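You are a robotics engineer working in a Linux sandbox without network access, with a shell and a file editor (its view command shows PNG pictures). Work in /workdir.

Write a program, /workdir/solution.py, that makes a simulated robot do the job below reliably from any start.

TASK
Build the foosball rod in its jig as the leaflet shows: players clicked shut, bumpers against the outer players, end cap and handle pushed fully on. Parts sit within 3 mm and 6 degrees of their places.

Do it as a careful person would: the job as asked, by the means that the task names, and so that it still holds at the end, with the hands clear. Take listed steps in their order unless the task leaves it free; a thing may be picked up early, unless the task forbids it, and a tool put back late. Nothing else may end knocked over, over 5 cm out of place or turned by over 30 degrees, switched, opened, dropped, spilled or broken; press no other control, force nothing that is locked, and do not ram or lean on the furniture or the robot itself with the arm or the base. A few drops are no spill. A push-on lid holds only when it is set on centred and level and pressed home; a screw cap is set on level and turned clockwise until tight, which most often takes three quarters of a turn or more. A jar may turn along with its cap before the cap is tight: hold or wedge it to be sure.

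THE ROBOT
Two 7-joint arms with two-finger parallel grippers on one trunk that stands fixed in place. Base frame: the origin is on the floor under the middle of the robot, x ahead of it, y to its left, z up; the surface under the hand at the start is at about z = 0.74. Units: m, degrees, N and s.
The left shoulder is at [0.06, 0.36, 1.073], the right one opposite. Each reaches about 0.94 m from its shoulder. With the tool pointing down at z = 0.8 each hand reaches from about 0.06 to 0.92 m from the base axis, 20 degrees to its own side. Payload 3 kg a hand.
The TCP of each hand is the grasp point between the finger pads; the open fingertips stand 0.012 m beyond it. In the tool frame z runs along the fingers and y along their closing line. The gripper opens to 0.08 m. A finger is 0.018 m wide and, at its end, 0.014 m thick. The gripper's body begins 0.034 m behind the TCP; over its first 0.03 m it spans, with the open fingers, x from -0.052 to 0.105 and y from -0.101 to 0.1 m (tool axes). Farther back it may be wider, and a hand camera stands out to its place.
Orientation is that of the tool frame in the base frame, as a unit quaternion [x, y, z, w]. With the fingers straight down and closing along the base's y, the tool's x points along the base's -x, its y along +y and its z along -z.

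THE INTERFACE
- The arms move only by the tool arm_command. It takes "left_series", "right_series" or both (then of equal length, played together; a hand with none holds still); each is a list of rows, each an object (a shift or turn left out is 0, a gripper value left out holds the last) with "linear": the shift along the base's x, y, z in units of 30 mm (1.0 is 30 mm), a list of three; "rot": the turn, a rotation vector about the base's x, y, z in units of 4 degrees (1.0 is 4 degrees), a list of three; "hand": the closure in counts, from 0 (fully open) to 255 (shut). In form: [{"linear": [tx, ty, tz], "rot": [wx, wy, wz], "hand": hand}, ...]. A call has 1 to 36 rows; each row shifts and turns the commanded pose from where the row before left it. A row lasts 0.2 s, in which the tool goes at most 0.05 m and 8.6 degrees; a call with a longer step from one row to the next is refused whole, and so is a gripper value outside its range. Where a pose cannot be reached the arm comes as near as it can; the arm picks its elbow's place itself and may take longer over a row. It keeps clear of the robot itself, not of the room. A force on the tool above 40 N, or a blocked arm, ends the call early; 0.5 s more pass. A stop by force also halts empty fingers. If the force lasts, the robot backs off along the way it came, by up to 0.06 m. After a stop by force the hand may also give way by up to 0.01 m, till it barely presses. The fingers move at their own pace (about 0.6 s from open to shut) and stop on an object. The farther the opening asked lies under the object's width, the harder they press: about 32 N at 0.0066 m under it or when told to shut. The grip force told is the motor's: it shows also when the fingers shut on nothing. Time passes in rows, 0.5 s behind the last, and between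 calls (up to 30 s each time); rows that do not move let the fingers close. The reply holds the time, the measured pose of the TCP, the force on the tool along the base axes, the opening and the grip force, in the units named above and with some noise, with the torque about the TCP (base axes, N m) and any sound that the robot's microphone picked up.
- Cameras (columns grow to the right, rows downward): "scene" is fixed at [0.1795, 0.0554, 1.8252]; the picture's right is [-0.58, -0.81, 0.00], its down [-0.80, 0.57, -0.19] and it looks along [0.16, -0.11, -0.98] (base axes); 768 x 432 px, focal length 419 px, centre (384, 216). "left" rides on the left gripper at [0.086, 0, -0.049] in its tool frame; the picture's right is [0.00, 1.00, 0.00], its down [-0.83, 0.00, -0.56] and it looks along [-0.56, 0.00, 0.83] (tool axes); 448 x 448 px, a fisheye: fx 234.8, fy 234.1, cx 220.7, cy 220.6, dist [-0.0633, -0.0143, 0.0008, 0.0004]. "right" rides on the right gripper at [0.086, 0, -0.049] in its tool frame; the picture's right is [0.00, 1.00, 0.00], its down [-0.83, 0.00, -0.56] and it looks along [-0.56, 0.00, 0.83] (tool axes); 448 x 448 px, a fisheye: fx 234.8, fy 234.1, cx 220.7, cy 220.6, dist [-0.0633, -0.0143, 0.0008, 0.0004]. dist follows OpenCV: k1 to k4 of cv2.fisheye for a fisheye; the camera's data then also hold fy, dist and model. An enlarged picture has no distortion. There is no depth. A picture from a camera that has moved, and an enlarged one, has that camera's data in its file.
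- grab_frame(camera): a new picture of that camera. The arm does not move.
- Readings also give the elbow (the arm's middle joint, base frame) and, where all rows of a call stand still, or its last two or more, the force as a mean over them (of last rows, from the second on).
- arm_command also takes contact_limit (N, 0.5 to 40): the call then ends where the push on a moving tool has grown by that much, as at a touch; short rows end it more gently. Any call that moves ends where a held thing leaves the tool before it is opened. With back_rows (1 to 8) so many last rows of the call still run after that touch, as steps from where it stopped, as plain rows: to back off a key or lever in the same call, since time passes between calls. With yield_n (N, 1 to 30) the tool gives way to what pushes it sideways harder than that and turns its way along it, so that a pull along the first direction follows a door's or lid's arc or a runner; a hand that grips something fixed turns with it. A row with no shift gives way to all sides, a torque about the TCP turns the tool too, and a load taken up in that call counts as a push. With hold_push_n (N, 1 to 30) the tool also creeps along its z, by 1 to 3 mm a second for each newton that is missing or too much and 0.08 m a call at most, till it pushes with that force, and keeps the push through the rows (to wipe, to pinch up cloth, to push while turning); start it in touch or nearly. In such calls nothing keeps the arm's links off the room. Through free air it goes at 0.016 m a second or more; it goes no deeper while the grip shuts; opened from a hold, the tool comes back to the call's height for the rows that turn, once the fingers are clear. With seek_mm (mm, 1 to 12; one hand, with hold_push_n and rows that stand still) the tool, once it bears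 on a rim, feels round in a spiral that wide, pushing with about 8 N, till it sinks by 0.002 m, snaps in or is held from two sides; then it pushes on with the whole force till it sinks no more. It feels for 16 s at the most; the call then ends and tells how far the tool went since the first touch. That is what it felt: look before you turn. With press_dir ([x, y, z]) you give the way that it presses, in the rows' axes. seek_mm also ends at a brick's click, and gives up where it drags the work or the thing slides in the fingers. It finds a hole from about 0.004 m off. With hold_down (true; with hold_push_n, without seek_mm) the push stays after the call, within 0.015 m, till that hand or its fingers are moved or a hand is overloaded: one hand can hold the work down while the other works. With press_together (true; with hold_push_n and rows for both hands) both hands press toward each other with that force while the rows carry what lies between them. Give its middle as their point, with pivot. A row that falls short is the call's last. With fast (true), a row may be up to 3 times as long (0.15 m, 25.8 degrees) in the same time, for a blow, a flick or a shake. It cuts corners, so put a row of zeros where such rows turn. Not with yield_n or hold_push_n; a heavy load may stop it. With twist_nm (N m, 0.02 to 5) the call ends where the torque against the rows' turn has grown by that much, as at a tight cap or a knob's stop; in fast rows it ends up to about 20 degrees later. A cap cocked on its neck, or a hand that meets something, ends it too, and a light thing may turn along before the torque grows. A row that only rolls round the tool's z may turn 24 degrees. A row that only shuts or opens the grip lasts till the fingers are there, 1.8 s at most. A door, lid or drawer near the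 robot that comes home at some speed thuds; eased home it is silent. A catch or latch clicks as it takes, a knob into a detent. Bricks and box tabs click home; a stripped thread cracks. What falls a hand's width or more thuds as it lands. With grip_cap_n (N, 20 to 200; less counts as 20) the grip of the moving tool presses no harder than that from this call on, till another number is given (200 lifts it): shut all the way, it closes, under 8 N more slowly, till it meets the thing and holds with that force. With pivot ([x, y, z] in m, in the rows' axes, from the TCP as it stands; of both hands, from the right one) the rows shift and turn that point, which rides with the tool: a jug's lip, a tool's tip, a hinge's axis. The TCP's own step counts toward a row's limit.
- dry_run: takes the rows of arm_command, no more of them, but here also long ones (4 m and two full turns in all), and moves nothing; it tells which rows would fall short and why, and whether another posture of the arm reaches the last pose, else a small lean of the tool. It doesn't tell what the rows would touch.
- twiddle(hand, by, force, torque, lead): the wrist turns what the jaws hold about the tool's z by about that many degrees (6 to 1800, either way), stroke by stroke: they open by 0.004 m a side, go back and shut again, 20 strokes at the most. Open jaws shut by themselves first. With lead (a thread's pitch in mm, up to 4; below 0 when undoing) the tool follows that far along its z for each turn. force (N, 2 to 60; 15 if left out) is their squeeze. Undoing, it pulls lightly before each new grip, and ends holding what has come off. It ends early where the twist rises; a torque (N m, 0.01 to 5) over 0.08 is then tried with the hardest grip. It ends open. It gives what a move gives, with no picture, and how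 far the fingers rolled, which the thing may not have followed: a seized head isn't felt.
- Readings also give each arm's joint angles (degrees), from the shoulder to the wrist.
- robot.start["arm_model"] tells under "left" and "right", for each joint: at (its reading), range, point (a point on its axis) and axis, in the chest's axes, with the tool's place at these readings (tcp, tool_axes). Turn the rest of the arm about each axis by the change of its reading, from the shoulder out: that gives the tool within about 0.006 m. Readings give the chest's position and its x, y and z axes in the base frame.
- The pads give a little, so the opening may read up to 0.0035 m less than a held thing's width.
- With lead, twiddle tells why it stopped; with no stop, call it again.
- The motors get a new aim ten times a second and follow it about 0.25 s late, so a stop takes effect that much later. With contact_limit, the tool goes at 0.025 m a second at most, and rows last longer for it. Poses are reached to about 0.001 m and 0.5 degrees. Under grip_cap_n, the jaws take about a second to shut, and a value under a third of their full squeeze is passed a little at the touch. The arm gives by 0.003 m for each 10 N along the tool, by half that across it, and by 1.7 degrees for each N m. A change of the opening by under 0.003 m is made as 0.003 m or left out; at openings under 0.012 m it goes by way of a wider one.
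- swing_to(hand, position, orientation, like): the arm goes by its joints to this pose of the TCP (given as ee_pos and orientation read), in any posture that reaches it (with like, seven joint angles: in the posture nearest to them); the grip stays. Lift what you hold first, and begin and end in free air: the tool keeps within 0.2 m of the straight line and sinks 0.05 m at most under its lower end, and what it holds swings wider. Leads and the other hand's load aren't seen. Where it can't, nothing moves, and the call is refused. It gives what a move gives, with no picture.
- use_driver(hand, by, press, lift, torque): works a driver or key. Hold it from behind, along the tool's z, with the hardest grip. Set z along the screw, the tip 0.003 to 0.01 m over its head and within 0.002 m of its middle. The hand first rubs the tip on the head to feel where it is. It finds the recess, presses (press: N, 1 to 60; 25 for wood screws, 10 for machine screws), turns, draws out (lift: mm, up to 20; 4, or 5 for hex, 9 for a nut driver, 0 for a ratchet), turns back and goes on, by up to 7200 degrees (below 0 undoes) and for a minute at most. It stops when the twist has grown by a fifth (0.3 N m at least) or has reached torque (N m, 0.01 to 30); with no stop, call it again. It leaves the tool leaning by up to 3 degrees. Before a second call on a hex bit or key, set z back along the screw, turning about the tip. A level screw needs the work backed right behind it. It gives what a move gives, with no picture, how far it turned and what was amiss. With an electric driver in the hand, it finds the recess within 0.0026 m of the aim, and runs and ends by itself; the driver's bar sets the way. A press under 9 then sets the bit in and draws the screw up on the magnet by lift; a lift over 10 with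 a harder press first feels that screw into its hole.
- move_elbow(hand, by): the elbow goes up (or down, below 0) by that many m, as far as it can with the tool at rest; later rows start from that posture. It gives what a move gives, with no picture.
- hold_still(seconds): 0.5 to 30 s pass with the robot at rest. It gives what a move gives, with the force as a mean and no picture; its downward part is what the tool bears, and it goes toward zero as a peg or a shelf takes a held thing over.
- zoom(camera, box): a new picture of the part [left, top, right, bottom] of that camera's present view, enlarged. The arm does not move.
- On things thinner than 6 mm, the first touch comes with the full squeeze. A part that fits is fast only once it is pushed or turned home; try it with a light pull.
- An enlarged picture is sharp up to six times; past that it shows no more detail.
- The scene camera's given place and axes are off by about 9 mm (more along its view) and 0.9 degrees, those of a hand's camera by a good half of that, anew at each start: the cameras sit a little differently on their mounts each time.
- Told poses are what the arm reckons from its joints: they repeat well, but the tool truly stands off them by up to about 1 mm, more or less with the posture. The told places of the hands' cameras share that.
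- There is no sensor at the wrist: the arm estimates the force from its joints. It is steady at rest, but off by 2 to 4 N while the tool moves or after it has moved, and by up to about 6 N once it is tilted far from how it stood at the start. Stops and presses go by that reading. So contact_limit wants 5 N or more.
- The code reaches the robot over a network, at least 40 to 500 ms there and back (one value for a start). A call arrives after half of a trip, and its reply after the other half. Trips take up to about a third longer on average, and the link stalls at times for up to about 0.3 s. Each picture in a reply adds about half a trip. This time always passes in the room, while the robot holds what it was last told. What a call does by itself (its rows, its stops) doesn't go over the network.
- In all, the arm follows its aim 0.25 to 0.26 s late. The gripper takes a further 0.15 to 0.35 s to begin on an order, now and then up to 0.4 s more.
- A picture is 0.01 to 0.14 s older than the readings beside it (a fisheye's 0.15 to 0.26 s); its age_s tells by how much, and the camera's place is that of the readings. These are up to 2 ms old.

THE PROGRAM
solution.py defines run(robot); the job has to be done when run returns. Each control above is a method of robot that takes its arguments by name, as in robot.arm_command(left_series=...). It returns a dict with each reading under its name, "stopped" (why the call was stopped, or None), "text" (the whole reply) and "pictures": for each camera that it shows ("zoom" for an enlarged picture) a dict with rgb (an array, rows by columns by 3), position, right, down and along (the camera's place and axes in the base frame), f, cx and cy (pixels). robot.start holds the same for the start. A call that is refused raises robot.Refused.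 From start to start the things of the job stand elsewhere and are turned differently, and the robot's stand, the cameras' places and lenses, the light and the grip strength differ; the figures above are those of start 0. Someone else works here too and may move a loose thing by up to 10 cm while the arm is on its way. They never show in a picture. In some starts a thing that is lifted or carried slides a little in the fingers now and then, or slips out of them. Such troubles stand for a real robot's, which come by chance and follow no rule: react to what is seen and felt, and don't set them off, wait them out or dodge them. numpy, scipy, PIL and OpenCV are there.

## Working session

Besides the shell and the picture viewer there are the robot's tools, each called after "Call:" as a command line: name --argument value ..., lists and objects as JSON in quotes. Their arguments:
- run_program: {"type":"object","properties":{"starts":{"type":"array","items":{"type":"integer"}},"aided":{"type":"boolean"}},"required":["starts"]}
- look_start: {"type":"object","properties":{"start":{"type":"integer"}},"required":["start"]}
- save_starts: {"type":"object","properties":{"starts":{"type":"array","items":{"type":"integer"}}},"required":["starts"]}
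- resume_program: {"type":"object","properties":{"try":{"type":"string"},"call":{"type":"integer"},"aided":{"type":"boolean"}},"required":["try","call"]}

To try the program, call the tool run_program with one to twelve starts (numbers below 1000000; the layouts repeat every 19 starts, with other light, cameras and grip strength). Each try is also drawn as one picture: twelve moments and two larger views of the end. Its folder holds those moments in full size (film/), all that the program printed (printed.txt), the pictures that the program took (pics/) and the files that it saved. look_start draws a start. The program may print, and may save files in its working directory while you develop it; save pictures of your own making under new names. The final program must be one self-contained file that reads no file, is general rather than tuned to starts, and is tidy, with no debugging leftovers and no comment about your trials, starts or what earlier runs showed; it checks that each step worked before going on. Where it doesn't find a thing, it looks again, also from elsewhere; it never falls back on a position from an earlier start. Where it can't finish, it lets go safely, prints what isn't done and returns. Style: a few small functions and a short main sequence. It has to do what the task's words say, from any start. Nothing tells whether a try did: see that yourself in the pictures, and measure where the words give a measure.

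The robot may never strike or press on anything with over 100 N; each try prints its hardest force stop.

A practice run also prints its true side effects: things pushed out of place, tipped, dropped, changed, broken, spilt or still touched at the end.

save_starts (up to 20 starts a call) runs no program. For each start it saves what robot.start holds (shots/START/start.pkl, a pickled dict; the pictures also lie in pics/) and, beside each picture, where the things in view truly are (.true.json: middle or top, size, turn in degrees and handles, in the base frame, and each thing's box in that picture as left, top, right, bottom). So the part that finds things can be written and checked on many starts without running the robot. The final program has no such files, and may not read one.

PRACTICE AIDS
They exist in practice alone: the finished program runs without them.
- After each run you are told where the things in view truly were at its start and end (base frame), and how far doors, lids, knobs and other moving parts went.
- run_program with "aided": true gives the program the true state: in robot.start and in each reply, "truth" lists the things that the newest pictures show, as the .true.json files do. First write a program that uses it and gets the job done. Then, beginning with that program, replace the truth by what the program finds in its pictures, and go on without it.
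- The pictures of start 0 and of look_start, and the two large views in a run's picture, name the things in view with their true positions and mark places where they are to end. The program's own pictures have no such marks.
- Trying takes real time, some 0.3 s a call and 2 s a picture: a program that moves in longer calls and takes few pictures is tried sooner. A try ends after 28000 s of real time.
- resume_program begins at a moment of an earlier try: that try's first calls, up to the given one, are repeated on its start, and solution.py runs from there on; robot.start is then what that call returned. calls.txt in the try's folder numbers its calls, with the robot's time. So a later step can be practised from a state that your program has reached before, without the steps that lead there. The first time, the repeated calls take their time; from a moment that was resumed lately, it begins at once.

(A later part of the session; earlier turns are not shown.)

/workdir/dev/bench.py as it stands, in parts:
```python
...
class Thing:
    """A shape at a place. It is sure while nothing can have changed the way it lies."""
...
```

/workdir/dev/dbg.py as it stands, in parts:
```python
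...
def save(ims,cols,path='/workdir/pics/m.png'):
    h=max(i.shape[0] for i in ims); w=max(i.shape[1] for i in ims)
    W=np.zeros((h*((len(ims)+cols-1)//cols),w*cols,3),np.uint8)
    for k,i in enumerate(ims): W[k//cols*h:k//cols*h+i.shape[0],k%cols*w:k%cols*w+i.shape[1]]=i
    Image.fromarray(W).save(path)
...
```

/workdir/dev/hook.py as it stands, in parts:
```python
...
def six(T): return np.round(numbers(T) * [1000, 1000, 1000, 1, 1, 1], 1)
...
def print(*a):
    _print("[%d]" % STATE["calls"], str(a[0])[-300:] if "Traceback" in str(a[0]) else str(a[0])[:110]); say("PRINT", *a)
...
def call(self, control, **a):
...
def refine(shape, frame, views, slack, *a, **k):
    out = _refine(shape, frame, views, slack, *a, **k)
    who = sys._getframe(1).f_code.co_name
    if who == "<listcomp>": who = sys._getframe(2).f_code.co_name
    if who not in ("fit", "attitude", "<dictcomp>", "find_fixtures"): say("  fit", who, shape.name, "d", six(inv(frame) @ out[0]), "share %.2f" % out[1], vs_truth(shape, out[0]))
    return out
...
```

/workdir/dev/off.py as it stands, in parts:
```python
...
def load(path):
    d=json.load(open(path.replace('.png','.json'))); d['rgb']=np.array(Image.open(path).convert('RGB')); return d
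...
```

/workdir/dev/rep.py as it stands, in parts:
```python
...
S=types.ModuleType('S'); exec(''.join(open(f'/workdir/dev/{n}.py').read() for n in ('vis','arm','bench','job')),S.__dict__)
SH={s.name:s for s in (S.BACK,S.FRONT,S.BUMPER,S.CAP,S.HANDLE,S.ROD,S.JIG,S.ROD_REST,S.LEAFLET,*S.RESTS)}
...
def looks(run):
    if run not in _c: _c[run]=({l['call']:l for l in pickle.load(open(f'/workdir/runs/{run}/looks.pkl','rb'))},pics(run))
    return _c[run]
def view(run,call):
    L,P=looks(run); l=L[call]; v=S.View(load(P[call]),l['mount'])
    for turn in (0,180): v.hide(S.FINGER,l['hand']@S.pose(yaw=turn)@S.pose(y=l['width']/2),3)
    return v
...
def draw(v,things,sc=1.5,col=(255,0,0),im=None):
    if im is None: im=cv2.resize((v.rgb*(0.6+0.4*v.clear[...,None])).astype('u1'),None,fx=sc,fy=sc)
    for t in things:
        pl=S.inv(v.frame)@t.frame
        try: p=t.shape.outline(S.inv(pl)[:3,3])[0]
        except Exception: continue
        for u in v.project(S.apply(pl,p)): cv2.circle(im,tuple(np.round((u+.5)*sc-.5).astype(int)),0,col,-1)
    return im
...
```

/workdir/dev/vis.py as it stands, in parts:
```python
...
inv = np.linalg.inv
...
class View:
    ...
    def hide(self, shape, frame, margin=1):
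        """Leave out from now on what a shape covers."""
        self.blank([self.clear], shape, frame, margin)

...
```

```bash
cd /workdir && cat dev/shot.py; cat dev/rep.py; cat dev/vis.py
```

```text
"""pictures by call number: shot.py RUN call call ... (crop=N for centre crop)"""
import sys,glob; sys.path.insert(0,'/workdir/dev')
from dbg import *
def pics(run):
    calls=[int(l.split()[0]) for l in open(f'/workdir/runs/{run}/calls.txt') if 'grab_frame' in l]
    files=[f for f in sorted(glob.glob(f'/workdir/runs/{run}/pics/*.png'),key=lambda f:int(f.split('/')[-1].split('_')[0])) if not f.split('/')[-1].startswith('000')]
    return dict(zip(calls,files))
if __name__=='__main__':
    P=pics(sys.argv[1]); ims=[]
    for c in sys.argv[2:]:
        k=max(x for x in P if x<=int(c)); im=load(P[k])['rgb'][::-1,::-1].copy(); cv2.putText(im,str(k),(5,20),0,0.7,(255,255,0),2); ims.append(im)
    save(ims,4)
"""offline replay of looks: rep.py RUN call ... (draws the map before the look, and what observe makes of it)"""
import sys,types,pickle; sys.path.insert(0,'/workdir/dev')
from shot import *
S=types.ModuleType('S'); exec(''.join(open(f'/workdir/dev/{n}.py').read() for n in ('vis','arm','bench','job')),S.__dict__)
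SH={s.name:s for s in (S.BACK,S.FRONT,S.BUMPER,S.CAP,S.HANDLE,S.ROD,S.JIG,S.ROD_REST,S.LEAFLET,*S.RESTS)}
TRUE={'player back':S.BACK,'striped player front':S.FRONT,'rubber bumper':S.BUMPER,'end cap':S.CAP,'rod handle':S.HANDLE}
_c={}
def looks(run):
    if run not in _c: _c[run]=({l['call']:l for l in pickle.load(open(f'/workdir/runs/{run}/looks.pkl','rb'))},pics(run))
    return _c[run]
def view(run,call):
    L,P=looks(run); l=L[call]; v=S.View(load(P[call]),l['mount'])
    for turn in (0,180): v.hide(S.FINGER,l['hand']@S.pose(yaw=turn)@S.pose(y=l['width']/2),3)
    return v
def bench(run,call):
    b=looks(run)[0][call]['bench']; B=S.Bench(b['jig']); mk=lambda L:[S.Thing(SH[n],f) for n,f in L]
    B.fixed,B.loose,B.built,B.rod=mk(b['fixed']),mk(b['loose']),mk(b['built']),mk(b['rod'])[0]
    return B
def draw(v,things,sc=1.5,col=(255,0,0),im=None):
    if im is None: im=cv2.resize((v.rgb*(0.6+0.4*v.clear[...,None])).astype('u1'),None,fx=sc,fy=sc)
    for t in things:
        pl=S.inv(v.frame)@t.frame
        try: p=t.shape.outline(S.inv(pl)[:3,3])[0]
        except Exception: continue
        for u in v.project(S.apply(pl,p)): cv2.circle(im,tuple(np.round((u+.5)*sc-.5).astype(int)),0,col,-1)
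    return im
if __name__=='__main__':
    ims=[]
    for a in sys.argv[1:]:
        if '_' in a: run=a; continue
        c=max(k for k in looks(run)[0] if k<=int(a)); v=view(run,c); B=bench(run,c); old=list(B.loose)
        im=draw(v,[S.Thing(t.shape,t.frame) for t in old],col=(255,0,0)); B.observe([v])
        im=draw(v,[t for t in B.loose if t not in old],col=(0,255,255),im=im)[::-1,::-1].copy()
        cv2.putText(im,f'{run} {c}',(5,20),0,0.6,(255,255,0),2); ims.append(im)
        print(run,c,'new',[(t.shape.name,six(S.inv(B.jig)@t.frame)[[0,1,3]]) for t in B.loose if t not in old],'gone',[(t.shape.name,round(t.range(v),2),round(t.visible(v),2),round(t.shows(v,v.maps),2)) for t in old if t not in B.loose])
    save(ims,3)
from collections import namedtuple
from contextlib import suppress
from functools import cached_property, lru_cache
from itertools import chain, cycle, islice, product

import cv2
import numpy as np
from scipy.optimize import least_squares
from scipy.spatial import ConvexHull
from scipy.spatial.transform import Rotation

MM = 0.001
TABLE = 0.74


def pose(x=0.0, y=0.0, z=0.0, yaw=0.0, pitch=0.0, roll=0.0):
    """A 4 x 4 frame from a place in metres and turns in degrees."""
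    frame = np.eye(4)
    frame[:3, :3] = Rotation.from_euler("ZYX", [yaw, pitch, roll], degrees=True).as_matrix()
    frame[:3, 3] = x, y, z
    return frame


def nudge(vector):
    """The frame of a small shift and rotation vector."""
    frame = np.eye(4)
    frame[:3, :3] = Rotation.from_rotvec(vector[3:]).as_matrix()
    frame[:3, 3] = vector[:3]
    return frame


def apply(frame, points):
    return np.asarray(points, float) @ frame[:3, :3].T + frame[:3, 3]


inv = np.linalg.inv


def levelled(frame):
    """The frame with the same place and heading that lies level."""
    return pose(*frame[:3, 3], np.degrees(np.arctan2(frame[1, 0], frame[0, 0])))


def grid(low, high, step):
    """Places (x, y) all over a rectangle."""
    return np.mgrid[low[0]:high[0]:step, low[1]:high[1]:step].reshape(2, -1).T


def slab(outline, low, high):
    """Corners of a prism whose outline is given as (x, half width) pairs, in mm."""
    return np.array([(x, s * w, z) for x, w in outline for s in (-1, 1) for z in (low, high)], float)


def turned(profile, order=(0, 1, 2)):
    """Points of a body of revolution given as (place along the axis, radius) pairs, in mm."""
    angles = np.linspace(0, 2 * np.pi, 20, endpoint=False)
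    return np.array([(x, r * np.cos(a), r * np.sin(a)) for x, r in profile for a in angles])[:, order]


class Shape:
    """A thing made of coloured convex solids."""

    def __init__(self, name, *solids, step=1.5, plain=()):
        self.name, self.step, self.plain = name, step * MM, plain
        self.kind, self.tilt = self, np.eye(4)
        self.colours = np.array([colour for colour, _ in solids] + [""])
        self.solids = [points * MM for _, points in solids]
        self.low, self.high = np.vstack(self.solids).min(axis=0), np.vstack(self.solids).max(axis=0)
        self.planes, edges = [], []
        for index, points in enumerate(self.solids):
            hull = ConvexHull(points)
            self.planes.append(np.unique(hull.equations.round(7), axis=0))
            for face, corners in enumerate(hull.simplices):
                for k, other in enumerate(hull.neighbors[face]):
                    if other > face:
                        a, b = hull.points[np.delete(corners, k)]
                        edges.append([index, *a, *b, *hull.equations[face], *hull.equations[other]])
        self.edges = np.array(edges)

    def tipped(self, tilt):
        """The shape of the same thing when it does not lie as it should."""
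        shape = Shape(self.name, *((colour, apply(tilt, solid) / MM) for colour, solid in zip(self.colours, self.solids)))
        shape.kind, shape.tilt = self, tilt
        return shape

    def cast(self, origins, rays):
        """Which solid each ray meets first (-1 for none), and after how many ray lengths."""
        which, depth = np.full(len(rays), -1), np.full(len(rays), np.inf)
        for index, planes in enumerate(self.planes):
            slope = rays @ planes[:, :3].T + 1e-12
            reach = -(origins @ planes[:, :3].T + planes[:, 3]) / slope
            enter = np.where(slope < 0, reach, 0).max(axis=1)
            hit = (enter < np.where(slope > 0, reach, np.inf).min(axis=1)) & (enter < depth)
            which[hit], depth[hit] = index, enter[hit]
        return which, depth

    def top(self, places):
        """The colours and the points of the upper surface over places (x, y); the colour is empty beside the shape."""
        which, depth = self.cast(np.insert(places, 2, 1, axis=1), np.tile([0, 0, -1], (len(places), 1)))
        return self.colours[which], np.insert(places, 2, 1 - depth, axis=1)

    @cached_property
    def skin(self):
        """Points all over the upper surface, and their colours."""
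        colours, points = self.top(grid(self.low[:2] + 0.3 * MM, self.high[:2], 1.5 * MM))
        return points[colours != ""], colours[colours != ""]

    def outline(self, eye):
        """Points on the colour borders seen from the eye, their outward directions and both colours."""
        facing = [self.edges[:, k:k + 4] @ np.append(eye, 1) > 0 for k in (7, 11)]
        edges = self.edges[facing[0] != facing[1]]
        counts = np.ceil(np.linalg.norm(edges[:, 4:7] - edges[:, 1:4], axis=1) / self.step).astype(int)
        edges = np.repeat(edges, counts, axis=0)
        along = edges[:, 4:7] - edges[:, 1:4]
        points = edges[:, 1:4] + along * np.concatenate([(np.arange(n) + 0.5) / n for n in counts])[:, None]
        out = np.cross(along, points - eye)
        out *= (np.sign((out * (edges[:, 7:10] + edges[:, 11:14])).sum(axis=1)) / np.linalg.norm(out, axis=1))[:, None]
        inner, _ = self.cast(eye, points - 0.2 * MM * out - eye)
        outer, depth = self.cast(eye, points + 0.6 * MM * out - eye)
        inside, outside = self.colours[edges[:, 0].astype(int)], self.colours[outer]
        keep = (self.colours[inner] == inside) & (inside != outside) & (depth > 0.98)
        return points[keep], out[keep], inside[keep], outside[keep]


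def ramp(values, zero, one):
    return np.clip((values - zero) / (one - zero), 0, 1)


def colour_maps(rgb):
    """How much each pixel looks like each colour, judged against the grey of the table."""
    logs = np.log(cv2.GaussianBlur(rgb, (0, 0), 0.7) + 4)
    warm, golden = logs[..., 0] - logs[..., 1], logs[..., 1] - logs[..., 2]
    for _ in range(3):
        tint = np.hypot(warm, golden) + (logs[..., 1] < np.log(60))
        grey = tint <= max(0.22, np.percentile(tint, 1))
        warm, golden = warm - np.median(warm[grey]), golden - np.median(golden[grey])
    bright = np.exp(logs.max(axis=2) - np.median(logs.max(axis=2)[grey]))
    wood = ramp(warm, 0.06, 0.18) * ramp(golden, 0.1, 0.26)
    return {
        "green": ramp(-warm, 0.2, 0.6),
        "wood": wood,
        "nest": wood,
        "stripe": ramp(golden + 0.6 * warm, 0.15, 0.5) * ramp(warm, -0.5, -0.2),
        "yellow": ramp(golden - 1.5 * warm, 0.15, 0.4) * ramp(warm, 0.0, 0.1) * ramp(bright, 0.6, 0.9),
        "red": ramp(warm - golden, -0.05, 0.1) * ramp(warm, 0.2, 0.35),
        "black": ramp(bright, 0.7, 0.45) * ramp(np.hypot(warm, golden), 0.45, 0.25),
    }


def sample(image, spots):
    """The values of an image at a list or a grid of pixel places."""
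    grid = spots.reshape(len(spots), -1, 2).astype(np.float32)
    return cv2.remap(image, grid, None, cv2.INTER_LINEAR).reshape(spots.shape[:-1] + image.shape[2:])


class View:
    """A picture of a hand camera, with the camera's frame."""

    def __init__(self, picture, mount):
        self.lens = picture
        self.rgb = picture["rgb"].astype(np.float32)
        self.maps = colour_maps(self.rgb)
        self.unexplained = {colour: image.copy() for colour, image in self.maps.items()}
        rows, columns = np.indices(self.rgb.shape[:2])
        self.clear = ((np.hypot(columns - picture["cx"], rows - picture["cy"]) < 215) & (rows < 385)).astype(np.float32)
        axes = np.column_stack([picture["right"], picture["down"], picture["along"]])
        self.frame = nudge([*picture["position"], *Rotation.from_matrix(axes).as_rotvec()]) @ mount

    def project(self, points):
        """Pixels of points given in the camera's frame."""
        lens = self.lens
        off_axis = np.hypot(points[..., 0], points[..., 1]) + 1e-12
        angle = np.minimum(np.arctan2(off_axis, points[..., 2]), 1.5)
        radius = angle * np.polyval([*lens["dist"][::-1], 1], angle ** 2)
        return points[..., :2] * (radius / off_axis)[..., None] * [lens["f"], lens["fy"]] + [lens["cx"] - 0.5, lens["cy"] - 0.5]

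    def values(self, image, points):
        """What one of the view's maps holds at points given in the base frame."""
        return sample(image, self.project(apply(inv(self.frame), points)))

    def blank(self, images, shape, frame, margin):
        """Wipe a shape out of some of the view's maps."""
        covered = np.zeros(self.clear.shape, np.uint8)
        for index in range(len(shape.solids)):
            edges = shape.edges[shape.edges[:, 0] == index]
            points = np.linspace(edges[:, 1:4], edges[:, 4:7], 6).reshape(-1, 3)
            pixels = self.project(apply(inv(self.frame) @ frame, points))
            cv2.fillConvexPoly(covered, cv2.convexHull(np.rint(pixels).astype(np.int32)), 1)
        covered = cv2.dilate(covered, np.ones((2 * margin + 1,) * 2, np.uint8))
        for image in images:
            image[covered > 0] = 0

    def hide(self, shape, frame, margin=1):
        """Leave out from now on what a shape covers."""
        self.blank([self.clear], shape, frame, margin)

    def borders(self, shape, placed, reach):
        """Where the colour borders of a shape, placed in the camera's frame, show within reach (m) of their places."""
        points, out, inside, outside = shape.outline(inv(placed)[:3, 3])
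        spots = self.project(apply(placed, points))
        seen = sample(self.clear, spots) > 0.5
        if not seen.any():
            return np.zeros((0, 3)), np.zeros((0, 2)), np.zeros((0, 2)), np.zeros(0)
        points, out, inside, outside, spots = (a[seen] for a in (points, out, inside, outside, spots))
        normals = self.project(apply(placed, points + MM * out)) - spots
        scale = np.linalg.norm(normals, axis=1, keepdims=True)
        normals /= scale
        span = np.maximum(reach / MM * scale, 1.5)
        offsets = np.arange(-np.ceil(span.max()) - 2.5, np.ceil(span.max()) + 3, 0.5)
        lines = spots[:, None] + offsets[:, None] * normals[:, None]
        rgb = sample(self.rgb, lines)
        slope = np.linalg.norm(rgb[:, 5:-3] - rgb[:, 3:-5], axis=2)
        change = np.zeros_like(slope)
        for colour, image in self.maps.items():
            side = (inside == colour).astype(float) - (outside == colour)
            if side.any():
                amount = sample(image, lines)
                change += side[:, None] * (amount[:, :-8] - amount[:, 8:])
        plain = np.isin(inside, shape.plain)
        change[plain] = np.maximum(change[plain], 0.3)
        offsets = offsets[4:-4]
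        score = slope * np.clip(change, 0, 0.6) * np.exp(-0.7 * (offsets / span) ** 2) * (abs(offsets) <= span)
        rows, best = np.arange(len(points)), score.argmax(axis=1).clip(1, len(offsets) - 2)
        before, peak, after = (slope[rows, best + k] for k in (-1, 0, 1))
        shift = np.clip((after - before) / np.maximum(2 * (2 * peak - before - after), 1e-3), -1, 1)
        spots = spots + (offsets[best] + 0.5 * shift)[:, None] * normals
        return points, normals, spots, ramp(score[rows, best], 1.0, 8.0)


def refine(shape, frame, views, slack, mount_slack=(0,) * 6, reaches=(5, 3, 2, 1.2, 0.8)):
    """Fit a shape's frame to the views, by the given slack (mm, degrees) along and about its axes.

    Returns the frame, the share of its borders that the views confirm, and the correction of the camera's mount.
    """
    scale = np.concatenate([slack, mount_slack]) * np.tile([MM] * 3 + [np.radians(1)] * 3, 2)
    state = np.zeros(12)

    def placed(view, state):
        return inv(view.frame @ nudge(state[6:] * scale[6:])) @ frame @ nudge(state[:6] * scale[:6])

    def errors(state):
        return np.concatenate([((view.project(apply(placed(view, state), points)) - spots) * normals).sum(axis=1)
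                               for view, (points, normals, spots, _) in zip(views, found)])

    for reach in reaches:
        found = [view.borders(shape, placed(view, state), reach * MM) for view in views]
        trust = np.concatenate([f[3] for f in found])
        base = errors(state)
        slopes = np.column_stack([(errors(state + 1e-3 * e) - base) / 1e-3 if s else 0 * base
                                  for e, s in zip(np.eye(12), scale)])
        step = np.zeros(12)
        for width in np.geomspace(3 * reach, 0.5 * reach + 0.2, 6):
            weights = trust / (1 + ((base + slopes @ step) / width) ** 2) ** 2 * 0.5
            step = np.linalg.solve(slopes.T * weights @ slopes + np.eye(12), -slopes.T * weights @ base - state)
        state += step
    share = (trust * (abs(errors(state)) < 1.2)).sum() / max(len(trust), 20)
    return frame @ nudge(state[:6] * scale[:6]), share, nudge(state[6:] * scale[6:])


def search(shape, views, table, height, yaws, step=3 * MM):
    """Frames, best first, at which a shape lying flat matches the colours that are not yet explained in the views."""
    plane = apply(table, np.moveaxis(np.mgrid[-0.19:0.42:step, -0.645:0.645:step, height:height + 0.5:1][..., 0], 0, -1))
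    colours = [c for c in views[0].maps if c in shape.colours and c not in ("stripe", "nest")]
    maps, total = 0, 1e-3
    for view in views:
        points = apply(inv(view.frame), plane)
        pixels, distance = view.project(points), np.linalg.norm(points, axis=2)
        weight = sample(view.clear, pixels) * (distance < 0.55) / distance ** 8
        maps, total = maps + weight * np.array([sample(view.unexplained[c], pixels) for c in colours]), total + weight
    maps = (maps / total).astype(np.float32)
    radius = int(np.linalg.norm(np.maximum(-shape.low, shape.high)[:2]) / step) + 4
    places = np.mgrid[-radius:radius + 1, -radius:radius + 1].reshape(2, -1).T * step
    labels = shape.top(places)[0].reshape(2 * radius + 1, -1)
    labels[labels == "nest"] = "wood"
    around = cv2.dilate(np.uint8(labels != ""), np.ones((7, 7), np.uint8)) * (labels == "")
    weights = np.sqrt([(labels == c).sum() for c in colours])
    kernels = [np.float32(((labels == c) / w ** 2 - around / around.sum()) * w / weights.sum()) for c, w in zip(colours, weights)]
    scores = np.zeros((len(yaws), *plane.shape[:2]), np.float32)
    for score, yaw in zip(scores, yaws):
        turn = cv2.getRotationMatrix2D((radius, radius), float(yaw), 1)
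        for image, kernel in zip(maps, kernels):
            score += cv2.filter2D(image, -1, cv2.warpAffine(kernel, turn, kernel.shape), borderType=cv2.BORDER_CONSTANT)
    best, turns, found = scores.max(axis=0), scores.argmax(axis=0), []
    while len(found) < 12 and (best.max() > 0.25 or not found):
        cell = np.unravel_index(best.argmax(), best.shape)
        found.append((best[cell], pose(*plane[cell][:2], TABLE, yaws[turns[cell]])))
        best[np.linalg.norm(plane - plane[cell], axis=2) < 0.45 * max(shape.high - shape.low)] = 0
    return found


def find_leaflet(views, rod_rest):
    """The frame of the lower edge of the leaflet, a bright sheet that leans back behind the rod's rest."""
    def border(inset):
        spots = [(inset, y) for y in np.linspace(-0.2, 0.2, 15)]
        spots += [(up, side * (0.21 - inset)) for up in (0.015, 0.035, 0.055, 0.075) for side in (-1, 1)]
        return [(0.45 * up, y, 0.89 * up + 3 * MM) for up, y in spots]

    places = apply(rod_rest, np.mgrid[0.04:0.22:0.004, -0.25:0.25:0.008, 0:1].reshape(3, -1).T)
    shades = [np.log(cv2.GaussianBlur(view.rgb, (0, 0), 1).sum(axis=2) + 10) for view in views]
    found = []
    for yaw in np.arange(-27, 28, 1.5):
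        inner, outer = (places[:, None] + apply(pose(yaw=yaw), border(inset)) for inset in (5 * MM, -5 * MM))
        scores = sum(np.clip(view.values(shade, inner) - view.values(shade, outer), -0.2, 0.2).mean(axis=1)
                     for view, shade in zip(views, shades))
        found.append((scores.max() / (0.2 * len(views)), pose(*places[scores.argmax()], yaw)))
    return max(found, key=lambda candidate: candidate[0])


def player(name, *extras):
    """A player half, with its origin under the groove's middle and its head towards +x."""
    return Shape(name, ("black", slab([(-64, 11), (-51, 11)], 0, 11)), ("green", slab([(-51, 7), (-29, 9)], 0, 11)),
                 ("white", slab([(-29, 11), (-12, 13)], 0, 11)), ("green", slab([(22, 5), (25, 5)], 0, 11)), *extras)


def head(*profile):
    return "green", turned(profile, (1, 2, 0)) + [31, 0, 0]


def channel(name, length, width):
    """A parts rest: a floor between two rails."""
    rail = slab([(-length / 2, 2), (length / 2, 2)], 0, 7.5)
    return Shape(name, ("wood", slab([(-length / 2, width / 2), (length / 2, width / 2)], 0, 5)),
                 *[("wood", rail + [0, s * (width / 2 - 2), 0]) for s in (-1, 1)], step=2.5)


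PITCH, FLOOR, HALF, TIP = 130 * MM, 30 * MM, 11 * MM, 342 * MM
BACK = player("player back", ("green", slab([(-12, 15), (-6, 15)], 0, 11)), ("green", slab([(-6, 15), (6, 15)], 0, 5)),
              ("green", slab([(6, 15), (17, 15), (22, 10)], 0, 11)), head((0, 9), (11, 9)))
FRONT = player("player front", ("green", slab([(-12, 15), (17, 15), (22, 10)], 0, 11)), head((0, 9), (7, 9), (11, 5)),
               *[("stripe", slab([(-10.5, 2.2), (19.5, 2.2)], 11, 11.1) + [0, y, 0]) for y in (-8, 0, 8)])
HALF_PLAYER = player("player half", ("green", slab([(-12, 15), (17, 15), (22, 10)], 0, 11)), head((0, 9), (11, 9)))
BUMPER = Shape("bumper", ("black", turned([(-11, 9.5), (-9, 12), (9, 12), (11, 9.5)])))
CAP = Shape("end cap", ("yellow", turned([(-12, 7), (-9, 10.5), (11, 10.5), (12, 9.5)])))
HANDLE = Shape("handle", ("red", turned([(-47.5, 9.5), (-45, 13), (-39, 15), (10, 15), (33, 14)])),
               ("red", turned([(33, 14), (41, 15), (46, 15), (47.5, 13.5)])))
ROD = Shape("rod", ("steel", turned([(-289.5, 6), (340, 6), (342, 4.8)], (1, 0, 2))),
            ("black", turned([(-339.5, 6.05), (-289.5, 6.05)], (1, 0, 2))),
            ("steel", turned([(-342, 4.8), (-339.5, 6)], (1, 0, 2))),
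            *[("steel", turned([(s * 16, 6), (s * 18, 8.5), (s * 21.5, 8.5)], (1, 0, 2))) for s in (-1, 1)],
            step=2, plain=("steel",))
JIG = Shape("jig", ("wood", slab([(-75.5, 174.5), (51.5, 174.5)], 0, 13.7)),
            *[(colour, slab(outline, low, high) + [0, y, 0]) for y in (-130, 0, 130) for colour, outline, low, high in (
                ("wood", [(-69.5, 16.4), (-50, 16.4)], 13.7, 35.6), ("wood", [(-50, 14), (27, 14)], 13.7, 29.9),
                ("nest", [(-48, 14), (22, 14)], 29.9, 30), ("wood", [(27, 14.4), (45.5, 14.4)], 13.7, 35.6))],
            step=2.5, plain=("nest",))
ROD_REST = Shape("rod rest", ("wood", slab([(-13, 210), (13, 210)], 0, 6)),
                 *[("wood", slab([(-26, 10), (26, 10)], 0, 24) + [0, y, 0]) for y in (-220, 220)], step=3)
RESTS = channel("short rest", 170, 26), channel("long rest", 200, 29)
LEAFLET = Shape("leaflet", *[("paper", slab([(x - 4, 216), (200, 216)], 0, 2 * x + 10)) for x in range(0, 140, 5)])
```

```bash
cd /workdir && cat dev/bench.py
```

```text
TELLTALE = {BACK: "green", FRONT: "green", BUMPER: "black", CAP: "yellow", HANDLE: "red"}
COUNTS = {BACK: 3, FRONT: 3, BUMPER: 2, CAP: 1, HANDLE: 1}
KINDS = ((FRONT, 9, range(0, 360, 10), 0.33), (HANDLE, 19, range(0, 180, 10), 0.5),  # shape, height, yaws, least share
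         (CAP, 14, range(0, 180, 15), 0.5), (BUMPER, 16, range(0, 180, 15), 0.55))
STUBBY = [(yaw, 0, 0) for yaw in range(0, 180, 30)] + [(0, 90, 0)]  # yaw, pitch and roll of the ways to lie
LIES = {HALF_PLAYER: [(0, 0, 0), (0, 0, 20), (0, 0, -20), (0, 0, 90), (0, 15, 0), (0, -15, 0)],
        BUMPER: STUBBY, CAP: STUBBY + [(0, -90, 0)], HANDLE: [(0, 0, 0), (180, 0, 0), (0, 12, 0), (0, -12, 0)]}


class Thing:
    """A shape at a place. It is sure while nothing can have changed the way it lies."""

    def __init__(self, shape, frame):
        self.shape, self.frame, self.sure = shape, frame, False

    @property
    def stray(self):
        return self.shape is not self.shape.kind

    @property
    def points(self):
        return apply(self.frame, self.shape.skin[0])

    @property
    def middle(self):
        return self.points.mean(axis=0)

    def covers(self, other):
        """Whether the other thing lies partly in this one's place."""
        return (self.shape.top(apply(inv(self.frame), other.points[::5])[:, :2])[0] != "").mean() > 0.15

    def range(self, view):
        """How far off the thing seems in a view, its slant counted in."""
        line = (view.frame - self.frame)[:3, 3]
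        return line @ line / line[2]

    def visible(self, view):
        return view.values(view.clear, self.points).mean()

    def plain_in(self, view):
        return self.range(view) < 0.4 and self.visible(view) > 0.75

    def shows(self, view, maps, colour=None):
        """How well the thing shows one of its colours in a set of the view's maps."""
        colour = colour or TELLTALE[self.shape.kind]
        points = self.points[self.shape.skin[1] == colour]
        clear = view.values(view.clear, points)
        return (view.values(maps[colour], points) * clear).sum() / (clear.sum() + 5)

    def explain(self, views):
        """Keep the thing from being taken for something else."""
        for view in views:
            colours = ["wood"] if "wood" in self.shape.colours else view.maps
            view.blank([view.unexplained[colour] for colour in colours], self.shape, self.frame, 3)
            if self.shape is ROD:
                view.hide(ROD, self.frame)


class Relief:
    """The heights of a set of things over the table, widened by a margin (mm)."""

    def __init__(self, things, margin):
        self.heights = np.full((650, 1200), TABLE, np.float32)
        for thing in things:
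            points = thing.points
            np.maximum.at(self.heights, self.cells(points), points[:, 2] + 2 * MM)
        self.heights = cv2.dilate(self.heights, np.ones((margin + 1,) * 2, np.uint8))

    @staticmethod
    def cells(points):
        return tuple(np.clip((points[:, :2] + [0, 1.2]) / (2 * MM), 0, [649, 1199]).astype(int).T)

    def clears(self, frame, points):
        """Whether points, given in a frame, lie above everything."""
        points = apply(frame, points)
        return (points[:, 2] >= self.heights[self.cells(points)]).all()


def sheet(low, high, z):
    """Points all over a level rectangle given in mm."""
    return np.insert(grid(low, np.add(high, 0.1), 3), 2, z, axis=1) * MM


@lru_cache(None)
def underside(width, opening):
    """Points on the lower faces of a hand that shuts from an opening to a width (mm)."""
    outer = opening / 2 + 14.5
    finger = np.vstack([sheet((-9, -outer), (9, -width / 2 - 4), -12), sheet((-9, -outer - 6), (9, -outer), 12),
                        sheet((-9, -outer - 12), (9, -outer - 6), 19)])
    return np.vstack([finger, finger * [1, -1, 1], sheet((-24, -102), (24, 102), 32),
                      sheet((-105, -36), (54, 36), 38), *(sheet((54, -50), (54, 50), z) for z in range(65, 200, 8))])


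def footprint(shape, margin, z):
    """Points on a level rectangle round a shape, z (mm) above its bottom."""
    return sheet(shape.low[:2] / MM - margin, shape.high[:2] / MM + margin, shape.low[2] / MM + z)


class Bench:
    """The map of the table: the fixed things, the loose parts, and the parts that are built in."""

    def __init__(self, jig):
        self.jig, self.fixed, self.loose, self.built, self.rod = jig, [Thing(JIG, jig)], [], [], None
        self.lost_at = pose(0.17) @ jig  # where a missing part is looked for first

    def parts(self, shape):
        return [thing for thing in self.loose if thing.shape is shape]

    def missing(self, *left_out):
        return [shape for shape in COUNTS if sum(thing.shape.kind is shape for thing in self.others(*left_out)) < COUNTS[shape]]

    def lacks(self, shape, *left_out):
        """Whether a part of this shape's colour is missing."""
        return TELLTALE[shape] in map(TELLTALE.get, self.missing(*left_out))

    def lose(self, thing):
        self.loose.remove(thing)
        self.lost_at = thing.frame

    def on_table(self, thing):
        x, y, _ = thing.middle - self.jig[:3, 3]
        return x > -0.195 and abs(y) < 0.625

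    def others(self, *things):
        return [thing for thing in (*self.fixed, *self.loose, *self.built, self.rod) if thing not in things]

    def explain(self, views, *left_out):
        """Keep the known things from being taken for others. A back stays in sight where a front may lie on it."""
        for thing in self.others(*left_out):
            if thing.shape is not BACK or not any(other.shape.kind is FRONT and thing.covers(other) for other in left_out):
                thing.explain(views)

    def find_fixtures(self, views):
        """Find the rod on its rest, the leaflet and the parts' rests."""
        self.fixed[0].explain(views)
        frame = search(ROD_REST, views, self.jig, 8 * MM, np.arange(-21, 22, 1.5))[0][1]
        frame, share, _ = refine(ROD_REST, frame, views, (5, 5, 0, 0, 0, 2))
        score, leaflet = find_leaflet([view for view in views if view.frame[0, 2] > 0.5], frame)
        if share < 0.35 or score < 0.5:
            raise Mishap("the rod's rest or the leaflet was not seen")
        self.rod = Thing(ROD, lifted(frame, 28 * MM))
        self.fixed[1:] = Thing(ROD_REST, frame), Thing(LEAFLET, leaflet)
        self.fixed[1].explain(views)
        for _, frame in search(RESTS[1], views, self.jig, 6 * MM, range(0, 180, 5))[:2]:
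            fits = {shape: refine(shape, frame, views, (10, 5, 0, 0, 0, 4), reaches=(8, 5, 3, 2, 1.2)) for shape in RESTS}
            shape = max(fits, key=lambda shape: fits[shape][1])
            self.fixed.append(Thing(shape, fits[shape][0]))

    def rested(self, shape, frame):
        """The frame, level and at the height where the shape lies on what is under most of it."""
        frame = pose(*frame[:2, 3], TABLE, numbers(frame)[3])
        points, tops = apply(frame, shape.skin[0][::7]), TABLE
        for thing in self.fixed + [thing for thing in self.built if thing.shape is BACK]:
            if gap(thing.frame, frame)[0] < 320:
                tops = np.maximum(tops, thing.frame[2, 3] + thing.shape.top(apply(inv(thing.frame), points)[:, :2])[1][:, 2])
        return at_height(frame, np.median(tops) - shape.low[2])

    def fit(self, thing, views):
        """The part that lies about where the thing is, the share of its borders that is confirmed, and its best view."""
        views = sorted(views, key=lambda view: -thing.visible(view) ** 2 / thing.range(view))[:2]
        shape, guesses = thing.shape, [thing.frame]
        if shape is FRONT:
            shape = FRONT if thing.shows(views[0], views[0].maps, "stripe") > 0.35 else BACK
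        else:
            yaw = self.likely_yaw(shape, thing.frame)
            turns = [(numbers(thing.frame)[3] - yaw + 90) % 180 - 90] if shape is HANDLE else (0, -30, 30, -60, 60, 90)
            guesses = [pose(*thing.frame[:3, 3], yaw + turn) for turn in turns]
        fits = [refine(shape, guess, views, (5, 5, 0, 0, 0, 8)) for guess in guesses]
        frame, share, _ = max(fits, key=lambda fit: fit[1] + 0.08 * (gap(fit[0], guesses[0])[1] < 15))
        return Thing(shape, frame), share, views[0]

    def likely_yaw(self, shape, frame):
        """How a round part would lie: as it did before, else along the nearest rest with its opening towards the jig."""
        for old in self.loose[::-1]:
            if old.shape is shape and gap(old.frame, frame)[0] < 120:
                return numbers(old.frame)[3]
        rest = min(self.fixed[3:], key=lambda rest: gap(rest.frame, frame)[0]).frame
        return numbers(rest)[3] + 180 * (rest[1, 0] * (frame - self.jig)[1, 3] > 0)

    def detect(self, views, known, keen, shape, height, yaws, least):
        """The parts of a kind that the views show, each with its best view."""
        frames = [thing.frame for thing in known] + [frame for _, frame in search(shape, views, self.jig, height * MM, yaws)]
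        guesses = [Thing(shape, self.rested(shape, frame)) for frame in frames]
        fits = [self.fit(guess, views) for guess in guesses
                if any(guess.range(view) < 0.7 and guess.shows(view, view.unexplained) > 0.2 for view in views)]
        for thing, share, view in sorted(fits, key=lambda fit: -fit[1]):
            sought = keen and self.lacks(shape)
            if (share > (0.15 if sought else least) and self.on_table(thing)
                    and thing.visible(view) > 0.4 and thing.shows(view, view.unexplained) > 0.28):
                thing.explain(views)
                yield thing, view

    def observe(self, views, keen=False):
        """Bring the map of the loose parts up to date. A keen look takes even a poor likeness for a missing part."""
        lying = [thing for thing in self.loose if not thing.stray]
        self.explain(views, *lying)
        for kind in KINDS:
            known = [thing for thing in lying if TELLTALE[thing.shape] == TELLTALE[kind[0]]]
            for thing, view in self.detect(views, known, keen, *kind):
                old = next((old for old in known if old.covers(thing)), None)
                if old is None:
                    self.loose.append(thing)
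                    continue
                known.remove(old)
                if thing.plain_in(view):
                    old.shape, old.frame = thing.shape, thing.frame
            for thing in known:
                if any(thing.plain_in(view) and thing.shows(view, view.unexplained) < 0.2 for view in views):
                    self.lose(thing)
                else:
                    thing.explain(views)

    def attitude(self, shape, near, views):
        """The frame of a part that may lie in any way and at any height near a frame, and the share of it confirmed."""
        height, yaws = (9 * MM, range(0, 360, 10)) if shape is HALF_PLAYER else (1.3 * shape.high[2], range(0, 180, 15))
        found = [(score - gap(frame, near)[0] / 500, lifted(frame, level))
                 for level in np.arange(0, 50, 8) * MM for score, frame in search(shape, views, self.jig, level + height, yaws)]
        guess = max(found, key=lambda candidate: candidate[0])[1]
        lies = [pose(yaw=yaw, pitch=pitch, roll=roll) for yaw, pitch, roll in LIES[shape]]
        fits = [refine(shape, guess @ lifted(lie, -apply(lie, np.vstack(shape.solids))[:, 2].min()), views, (5, 5, 5, 10, 10, 10))
                for lie in lies]
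        return max(fits, key=lambda fit: fit[1])[:2]

    def examine(self, thing, views):
        """Find out from close views what a part is and how it lies. A back that is face down rocks on its pegs."""
        shape = thing.shape.kind
        self.explain(views, thing)
        frame, share = self.attitude(HALF_PLAYER if shape in (BACK, FRONT) else shape, thing.frame, views)
        seen = Thing(shape.tipped(inv(levelled(frame)) @ frame), levelled(frame))
        colour, unexplained = np.median([(seen.shows(view, view.maps), seen.shows(view, view.unexplained)) for view in views], axis=0)
        is_another = any(gap(other.frame, frame)[0] < 6 for other in self.loose + self.built if other is not thing)
        if (is_another or share < (0.35 if self.lacks(shape, thing) else 0.55) or not self.on_table(seen)
                or colour < (0.75 if shape is BUMPER else 0.4) or unexplained < 0.2):
            return self.lose(thing)
        raised = apply(frame, core(shape, -12))[2] - TABLE - (shape.high - shape.low)[2] / 2
        flat = abs(frame[2, 0]) < 0.15 and raised < 8 * MM
        if shape in (BACK, FRONT):
            striped = np.mean([Thing(FRONT, frame).shows(view, view.maps, "stripe") for view in views]) > 0.3
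            missing = self.missing(thing)
            shape = FRONT if striped or (FRONT in missing and BACK not in missing) else BACK
            flat = flat and frame[2, 2] > 0.985 and raised < 3 * MM
            if not striped and (shape is FRONT or (not flat and raised < 8 * MM)):
                frame, flat = frame @ pose(z=HALF, roll=180), False
        elif np.cos(np.radians(numbers(frame)[3] - numbers(thing.frame)[3])) < 0:
            frame = frame @ pose(yaw=180)
        thing.shape = shape if flat else shape.tipped(inv(levelled(frame)) @ frame)
        thing.frame = self.rested(shape, frame) if flat else at_height(levelled(frame), max(frame[2, 3], TABLE + MM / 2 - thing.shape.low[2]))
        thing.sure = True


def core(shape, along):
    """The point of a part's centre line at a place (mm) along it."""
    return apply(shape.tilt, [along * MM, 0, (shape.kind.low + shape.kind.high)[2] / 2])


Grip = namedtuple("Grip", "frame width opening")
Pick = namedtuple("Pick", "arm grip slide")
PLAYER_HOLDS = (-57, 0, 22), (32, 0, 18), (-40, 0, 17), (-22, 0, 25)  # place along the part, turn, width
HOLDS = {BACK: ((2.5, 0, 30), *PLAYER_HOLDS), FRONT: ((18, 0, 30), (2.5, 0, 30), *PLAYER_HOLDS),
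         BUMPER: ((-2, 0, 24), (0, 90, 22)), CAP: ((0, 0, 21), (0, 90, 24)), HANDLE: ((0, 0, 30), (-28, 0, 30), (28, 0, 30))}


def grips(shape, for_building):
    """The ways to hold a part, each from deep to shallow. It is built in by its first hold, with the camera behind."""
    is_player = shape.kind in (BACK, FRONT)
    holds, heights = HOLDS[shape.kind], (3, 5.5, 7.8, 10) if is_player else (2.5, 4.5, 6.5)
    if abs(shape.tilt[2, 0]) > 0.8:
        holds, heights = [(0, turn, shape.high[1] * 2 / MM) for turn in range(0, 180, 30)], (11,)
    elif is_player and abs(shape.tilt[2, 2]) < 0.6:
        holds = [(along, turn, 12) for along, turn, _ in holds]
    holds, flips = (holds[:1], (0,)) if for_building else (holds, (0, 180))
    return [[Grip(lifted(pose(*core(shape, along), turn + flip), height * MM), width, width + room)
             for height in heights if core(shape, along)[2] + (height - 12.8) * MM > shape.low[2]]
            for room in (16, 9) for along, turn, width in holds for flip in flips]


def usual_grip(shape):
    return grips(shape, True)[0][0]


class Room:
    """The room that a set of obstacles leaves to hands and parts. A part may lie under the rod, but under nothing else."""

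    def __init__(self, obstacles, margin):
        self.all = Relief(obstacles, margin)
        self.roof = Relief([thing for thing in obstacles if thing.shape is ROD], margin)
        self.walls = Relief([thing for thing in obstacles if thing.shape is not ROD], margin)

    def admits(self, arm, frame, grip):
        """Whether an arm can come down to a part at this frame, and shut or open there."""
        return arm.reaches(frame @ grip.frame) and self.all.clears(frame @ grip.frame, underside(grip.width, grip.opening))

    def slide(self, thing, arm, grip):
        """The shortest level shift after which a part can be lifted, or None."""
        skin = thing.shape.skin[0][::3]
        if self.roof.clears(thing.frame, skin):
            return np.zeros(3)
        sole = np.insert(skin[:, :2], 2, thing.shape.low[2] + 3 * MM, axis=1)
        for length, yaw in product(range(15, 100, 10), range(0, 360, 30)):
            shift = apply(pose(yaw=yaw), [length * MM, 0, 0])
            way = [pose(*share * shift) @ thing.frame for share in np.linspace(1, 0.15, 10)]
            if self.roof.clears(way[0], skin) and all(
                    self.walls.clears(frame, sole) and self.admits(arm, frame, grip._replace(opening=grip.width)) for frame in way):
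                return shift
        return None

    def picks(self, thing, arms, for_building):
        """The ways in which the arms can take a part, the best first."""
        for ways, arm in product(grips(thing.shape, for_building), arms):
            grip = next((grip for grip in ways if self.admits(arm, thing.frame, grip)), None)
            if not grip or (for_building and arm.stretch(thing.frame @ grip.frame) < CRAMPED):
                continue
            if (slide := self.slide(thing, arm, grip)) is not None:
                yield Pick(arm, grip, slide)
```

```bash
cd /workdir && cat > dev/tip.py <<'EOF'
"""overlay of the rod on threading looks: tip.py RUN call..."""
import sys; sys.path.insert(0,'/workdir/dev')
from rep import *
run=sys.argv[1]; ims=[]
for c in map(int,sys.argv[2:]):
    L=looks(run)[0]; l=L[c]; v=view(run,c)
    if l['load']: v.hide(SH[l['load'][0]], l['hand']@l['load'][1])
    J=l['jig']
    g=J@S.AXIS
    f,sh,_=S.refine(S.ROD,g,[v],(0.7,2,0,0,0,0.5))
    im=draw(v,[S.Thing(S.ROD,g)],sc=2,col=(255,0,0))
    im=draw(v,[S.Thing(S.ROD,f)],sc=2,col=(0,255,255),im=im)
    print(c,six(S.inv(g)@f),sh)
    ims.append(im[::-1,::-1].copy())
save(ims,2)
EOF
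python dev/tip.py 056_start61 463 576
```

```text
463 [-0.14 -0.61  0.   -1.05  0.    0.  ] 0.4955764943310782
576 [-0.39 -1.43  0.   -0.08  0.    0.  ] 0.5908325384469981
```

View /workdir/pics/m.png

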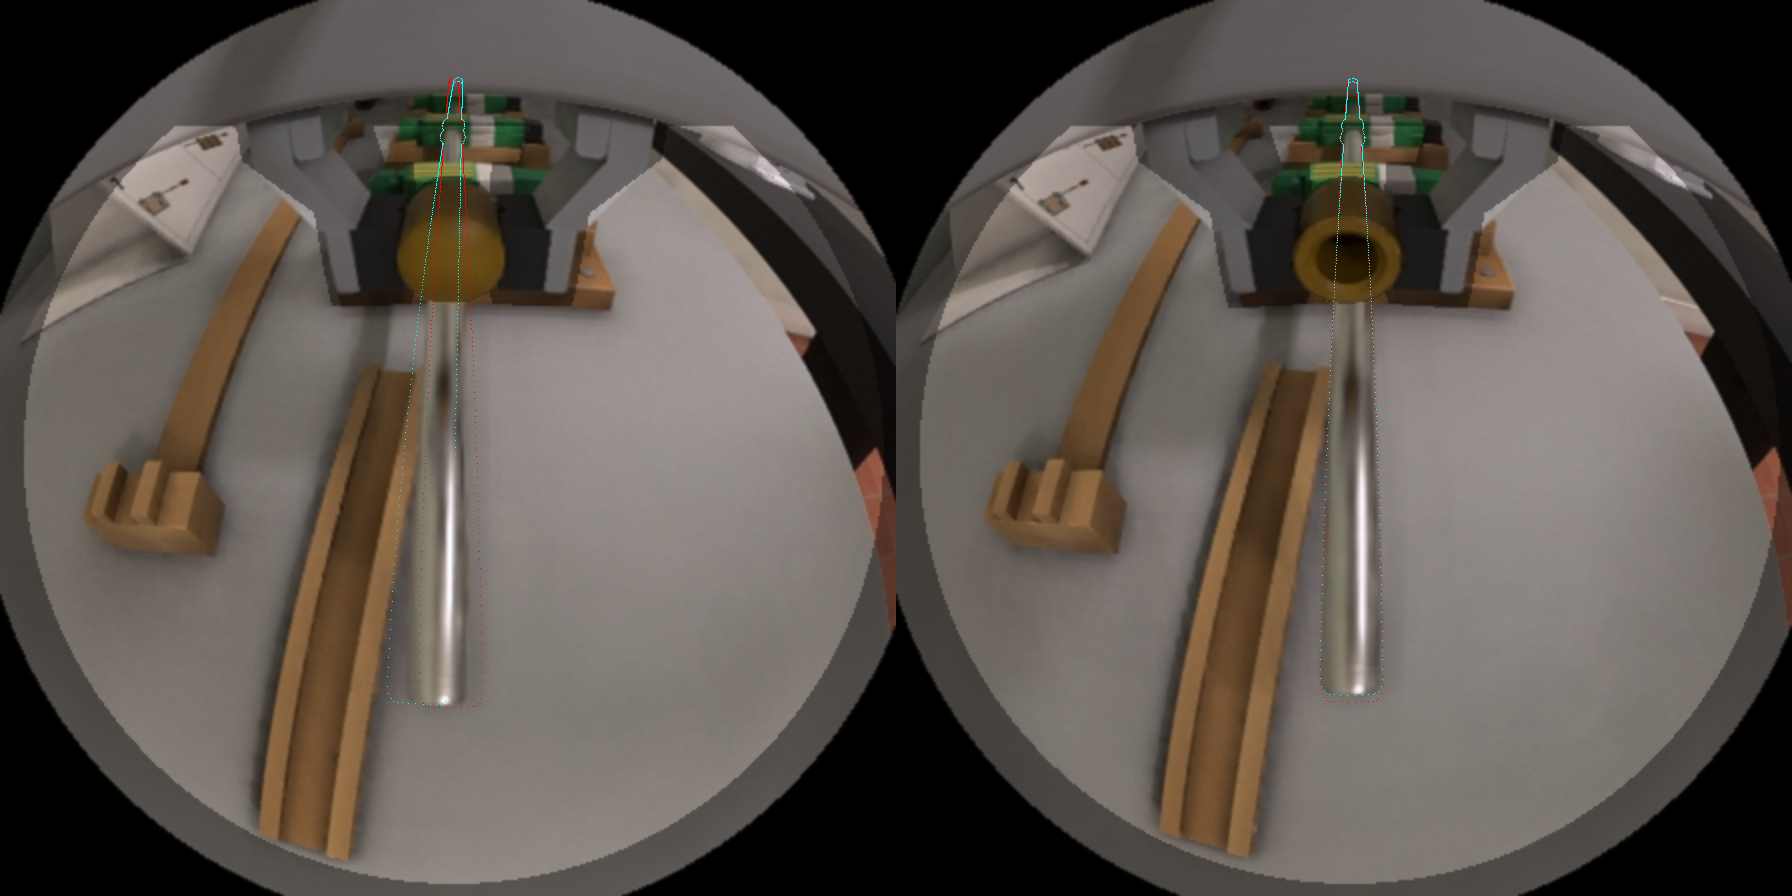

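```bash
cd /workdir && python - <<'EOF'
import pickle
L=pickle.load(open('runs/056_start61/looks.pkl','rb'))
for l in L:
    if l['call'] in (463,576,694):
        print(l['call'],[t for t in l['truth'] if t['name'] in('steel rod','end cap')])
EOF
grep -n "fit thread rod" runs/056_start61/log.txt | cut -c1-150; python dev/tip.py 056_start61 694 $(grep "fit thread rod" runs/056_start61/log.txt | sed 's/^\[\([0-9]*\).*/\1/' | sed -n '1p;2p;6p')
```

```text
463 [{'name': 'steel rod', 'centre': [0.51, -0.05, 0.781], 'size': [0.017, 0.017, 0.684], 'yaw': 0.0, 'tilt': 90, 'foot_top_z': [0.771, 0.791]}, {'name': 'end cap', 'centre': [0.509, 0.209, 0.822], 'size': [0.021, 0.021, 0.024], 'yaw': -4.0, 'tilt': 89, 'foot_top_z': [0.81, 0.835]}]
576 [{'name': 'steel rod', 'centre': [0.509, -0.051, 0.781], 'size': [0.017, 0.017, 0.684], 'yaw': 0.0, 'tilt': 90, 'foot_top_z': [0.771, 0.791]}, {'name': 'end cap', 'centre': [0.51, 0.208, 0.823], 'size': [0.021, 0.021, 0.024], 'yaw': 179.0, 'tilt': 90, 'foot_top_z': [0.811, 0.836]}]
694 [{'name': 'steel rod', 'centre': [0.51, -0.051, 0.781], 'size': [0.017, 0.017, 0.684], 'yaw': 0.0, 'tilt': 90, 'foot_top_z': [0.771, 0.791]}, {'name': 'end cap', 'centre': [0.51, 0.207, 0.822], 'size': [0.021, 0.021, 0.024], 'yaw': -2.0, 'tilt': 90, 'foot_top_z': [0.81, 0.834]}]
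145:[377 552s]   fit thread rod d [ 0.2 -0.7  0.  -0.2  0.   0. ] share 0.44 err [-0.1 -0.1  0. ] yaw -0.2 tilt 90
160:[413 607s]   fit thread rod d [-0.6 -0.7  0.  -0.5  0.   0. ] share 0.80 err [-0.5 -0.8 -0. ] yaw 0.7 tilt 90
181:[463 683s]   fit thread rod d [-0.1 -0.6  0.  -1.   0.   0. ] share 0.49 err [-0.5 -0.   0. ] yaw -1.1 tilt 90
241:[576 823s]   fit thread rod d [-0.4 -1.4  0.  -0.1  0.   0. ] share 0.59 err [0.3 0.2 0. ] yaw -0.1 tilt 90
301:[694 967s]   fit thread rod d [-0.1 -1.8  0.  -0.5  0.   0. ] share 0.49 err [-0.4 -0.2  0. ] yaw -0.6 tilt 90
335:[756 1038s]   fit thread rod d [-0.1 -1.7  0.  -0.3  0.   0. ] share 0.80 err [ 1.  -0.8  1. ] yaw -0.1 tilt 90
694 [-0.11 -1.77  0.   -0.54  0.    0.  ] 0.4931622354105754
377 [ 0.19 -0.66  0.   -0.17  0.    0.  ] 0.440470076509104
413 [-0.57 -0.69  0.   -0.47  0.    0.  ] 0.7854863687158641
756 [-0.1  -1.68  0.   -0.29  0.    0.  ] 0.8082935947265633
```

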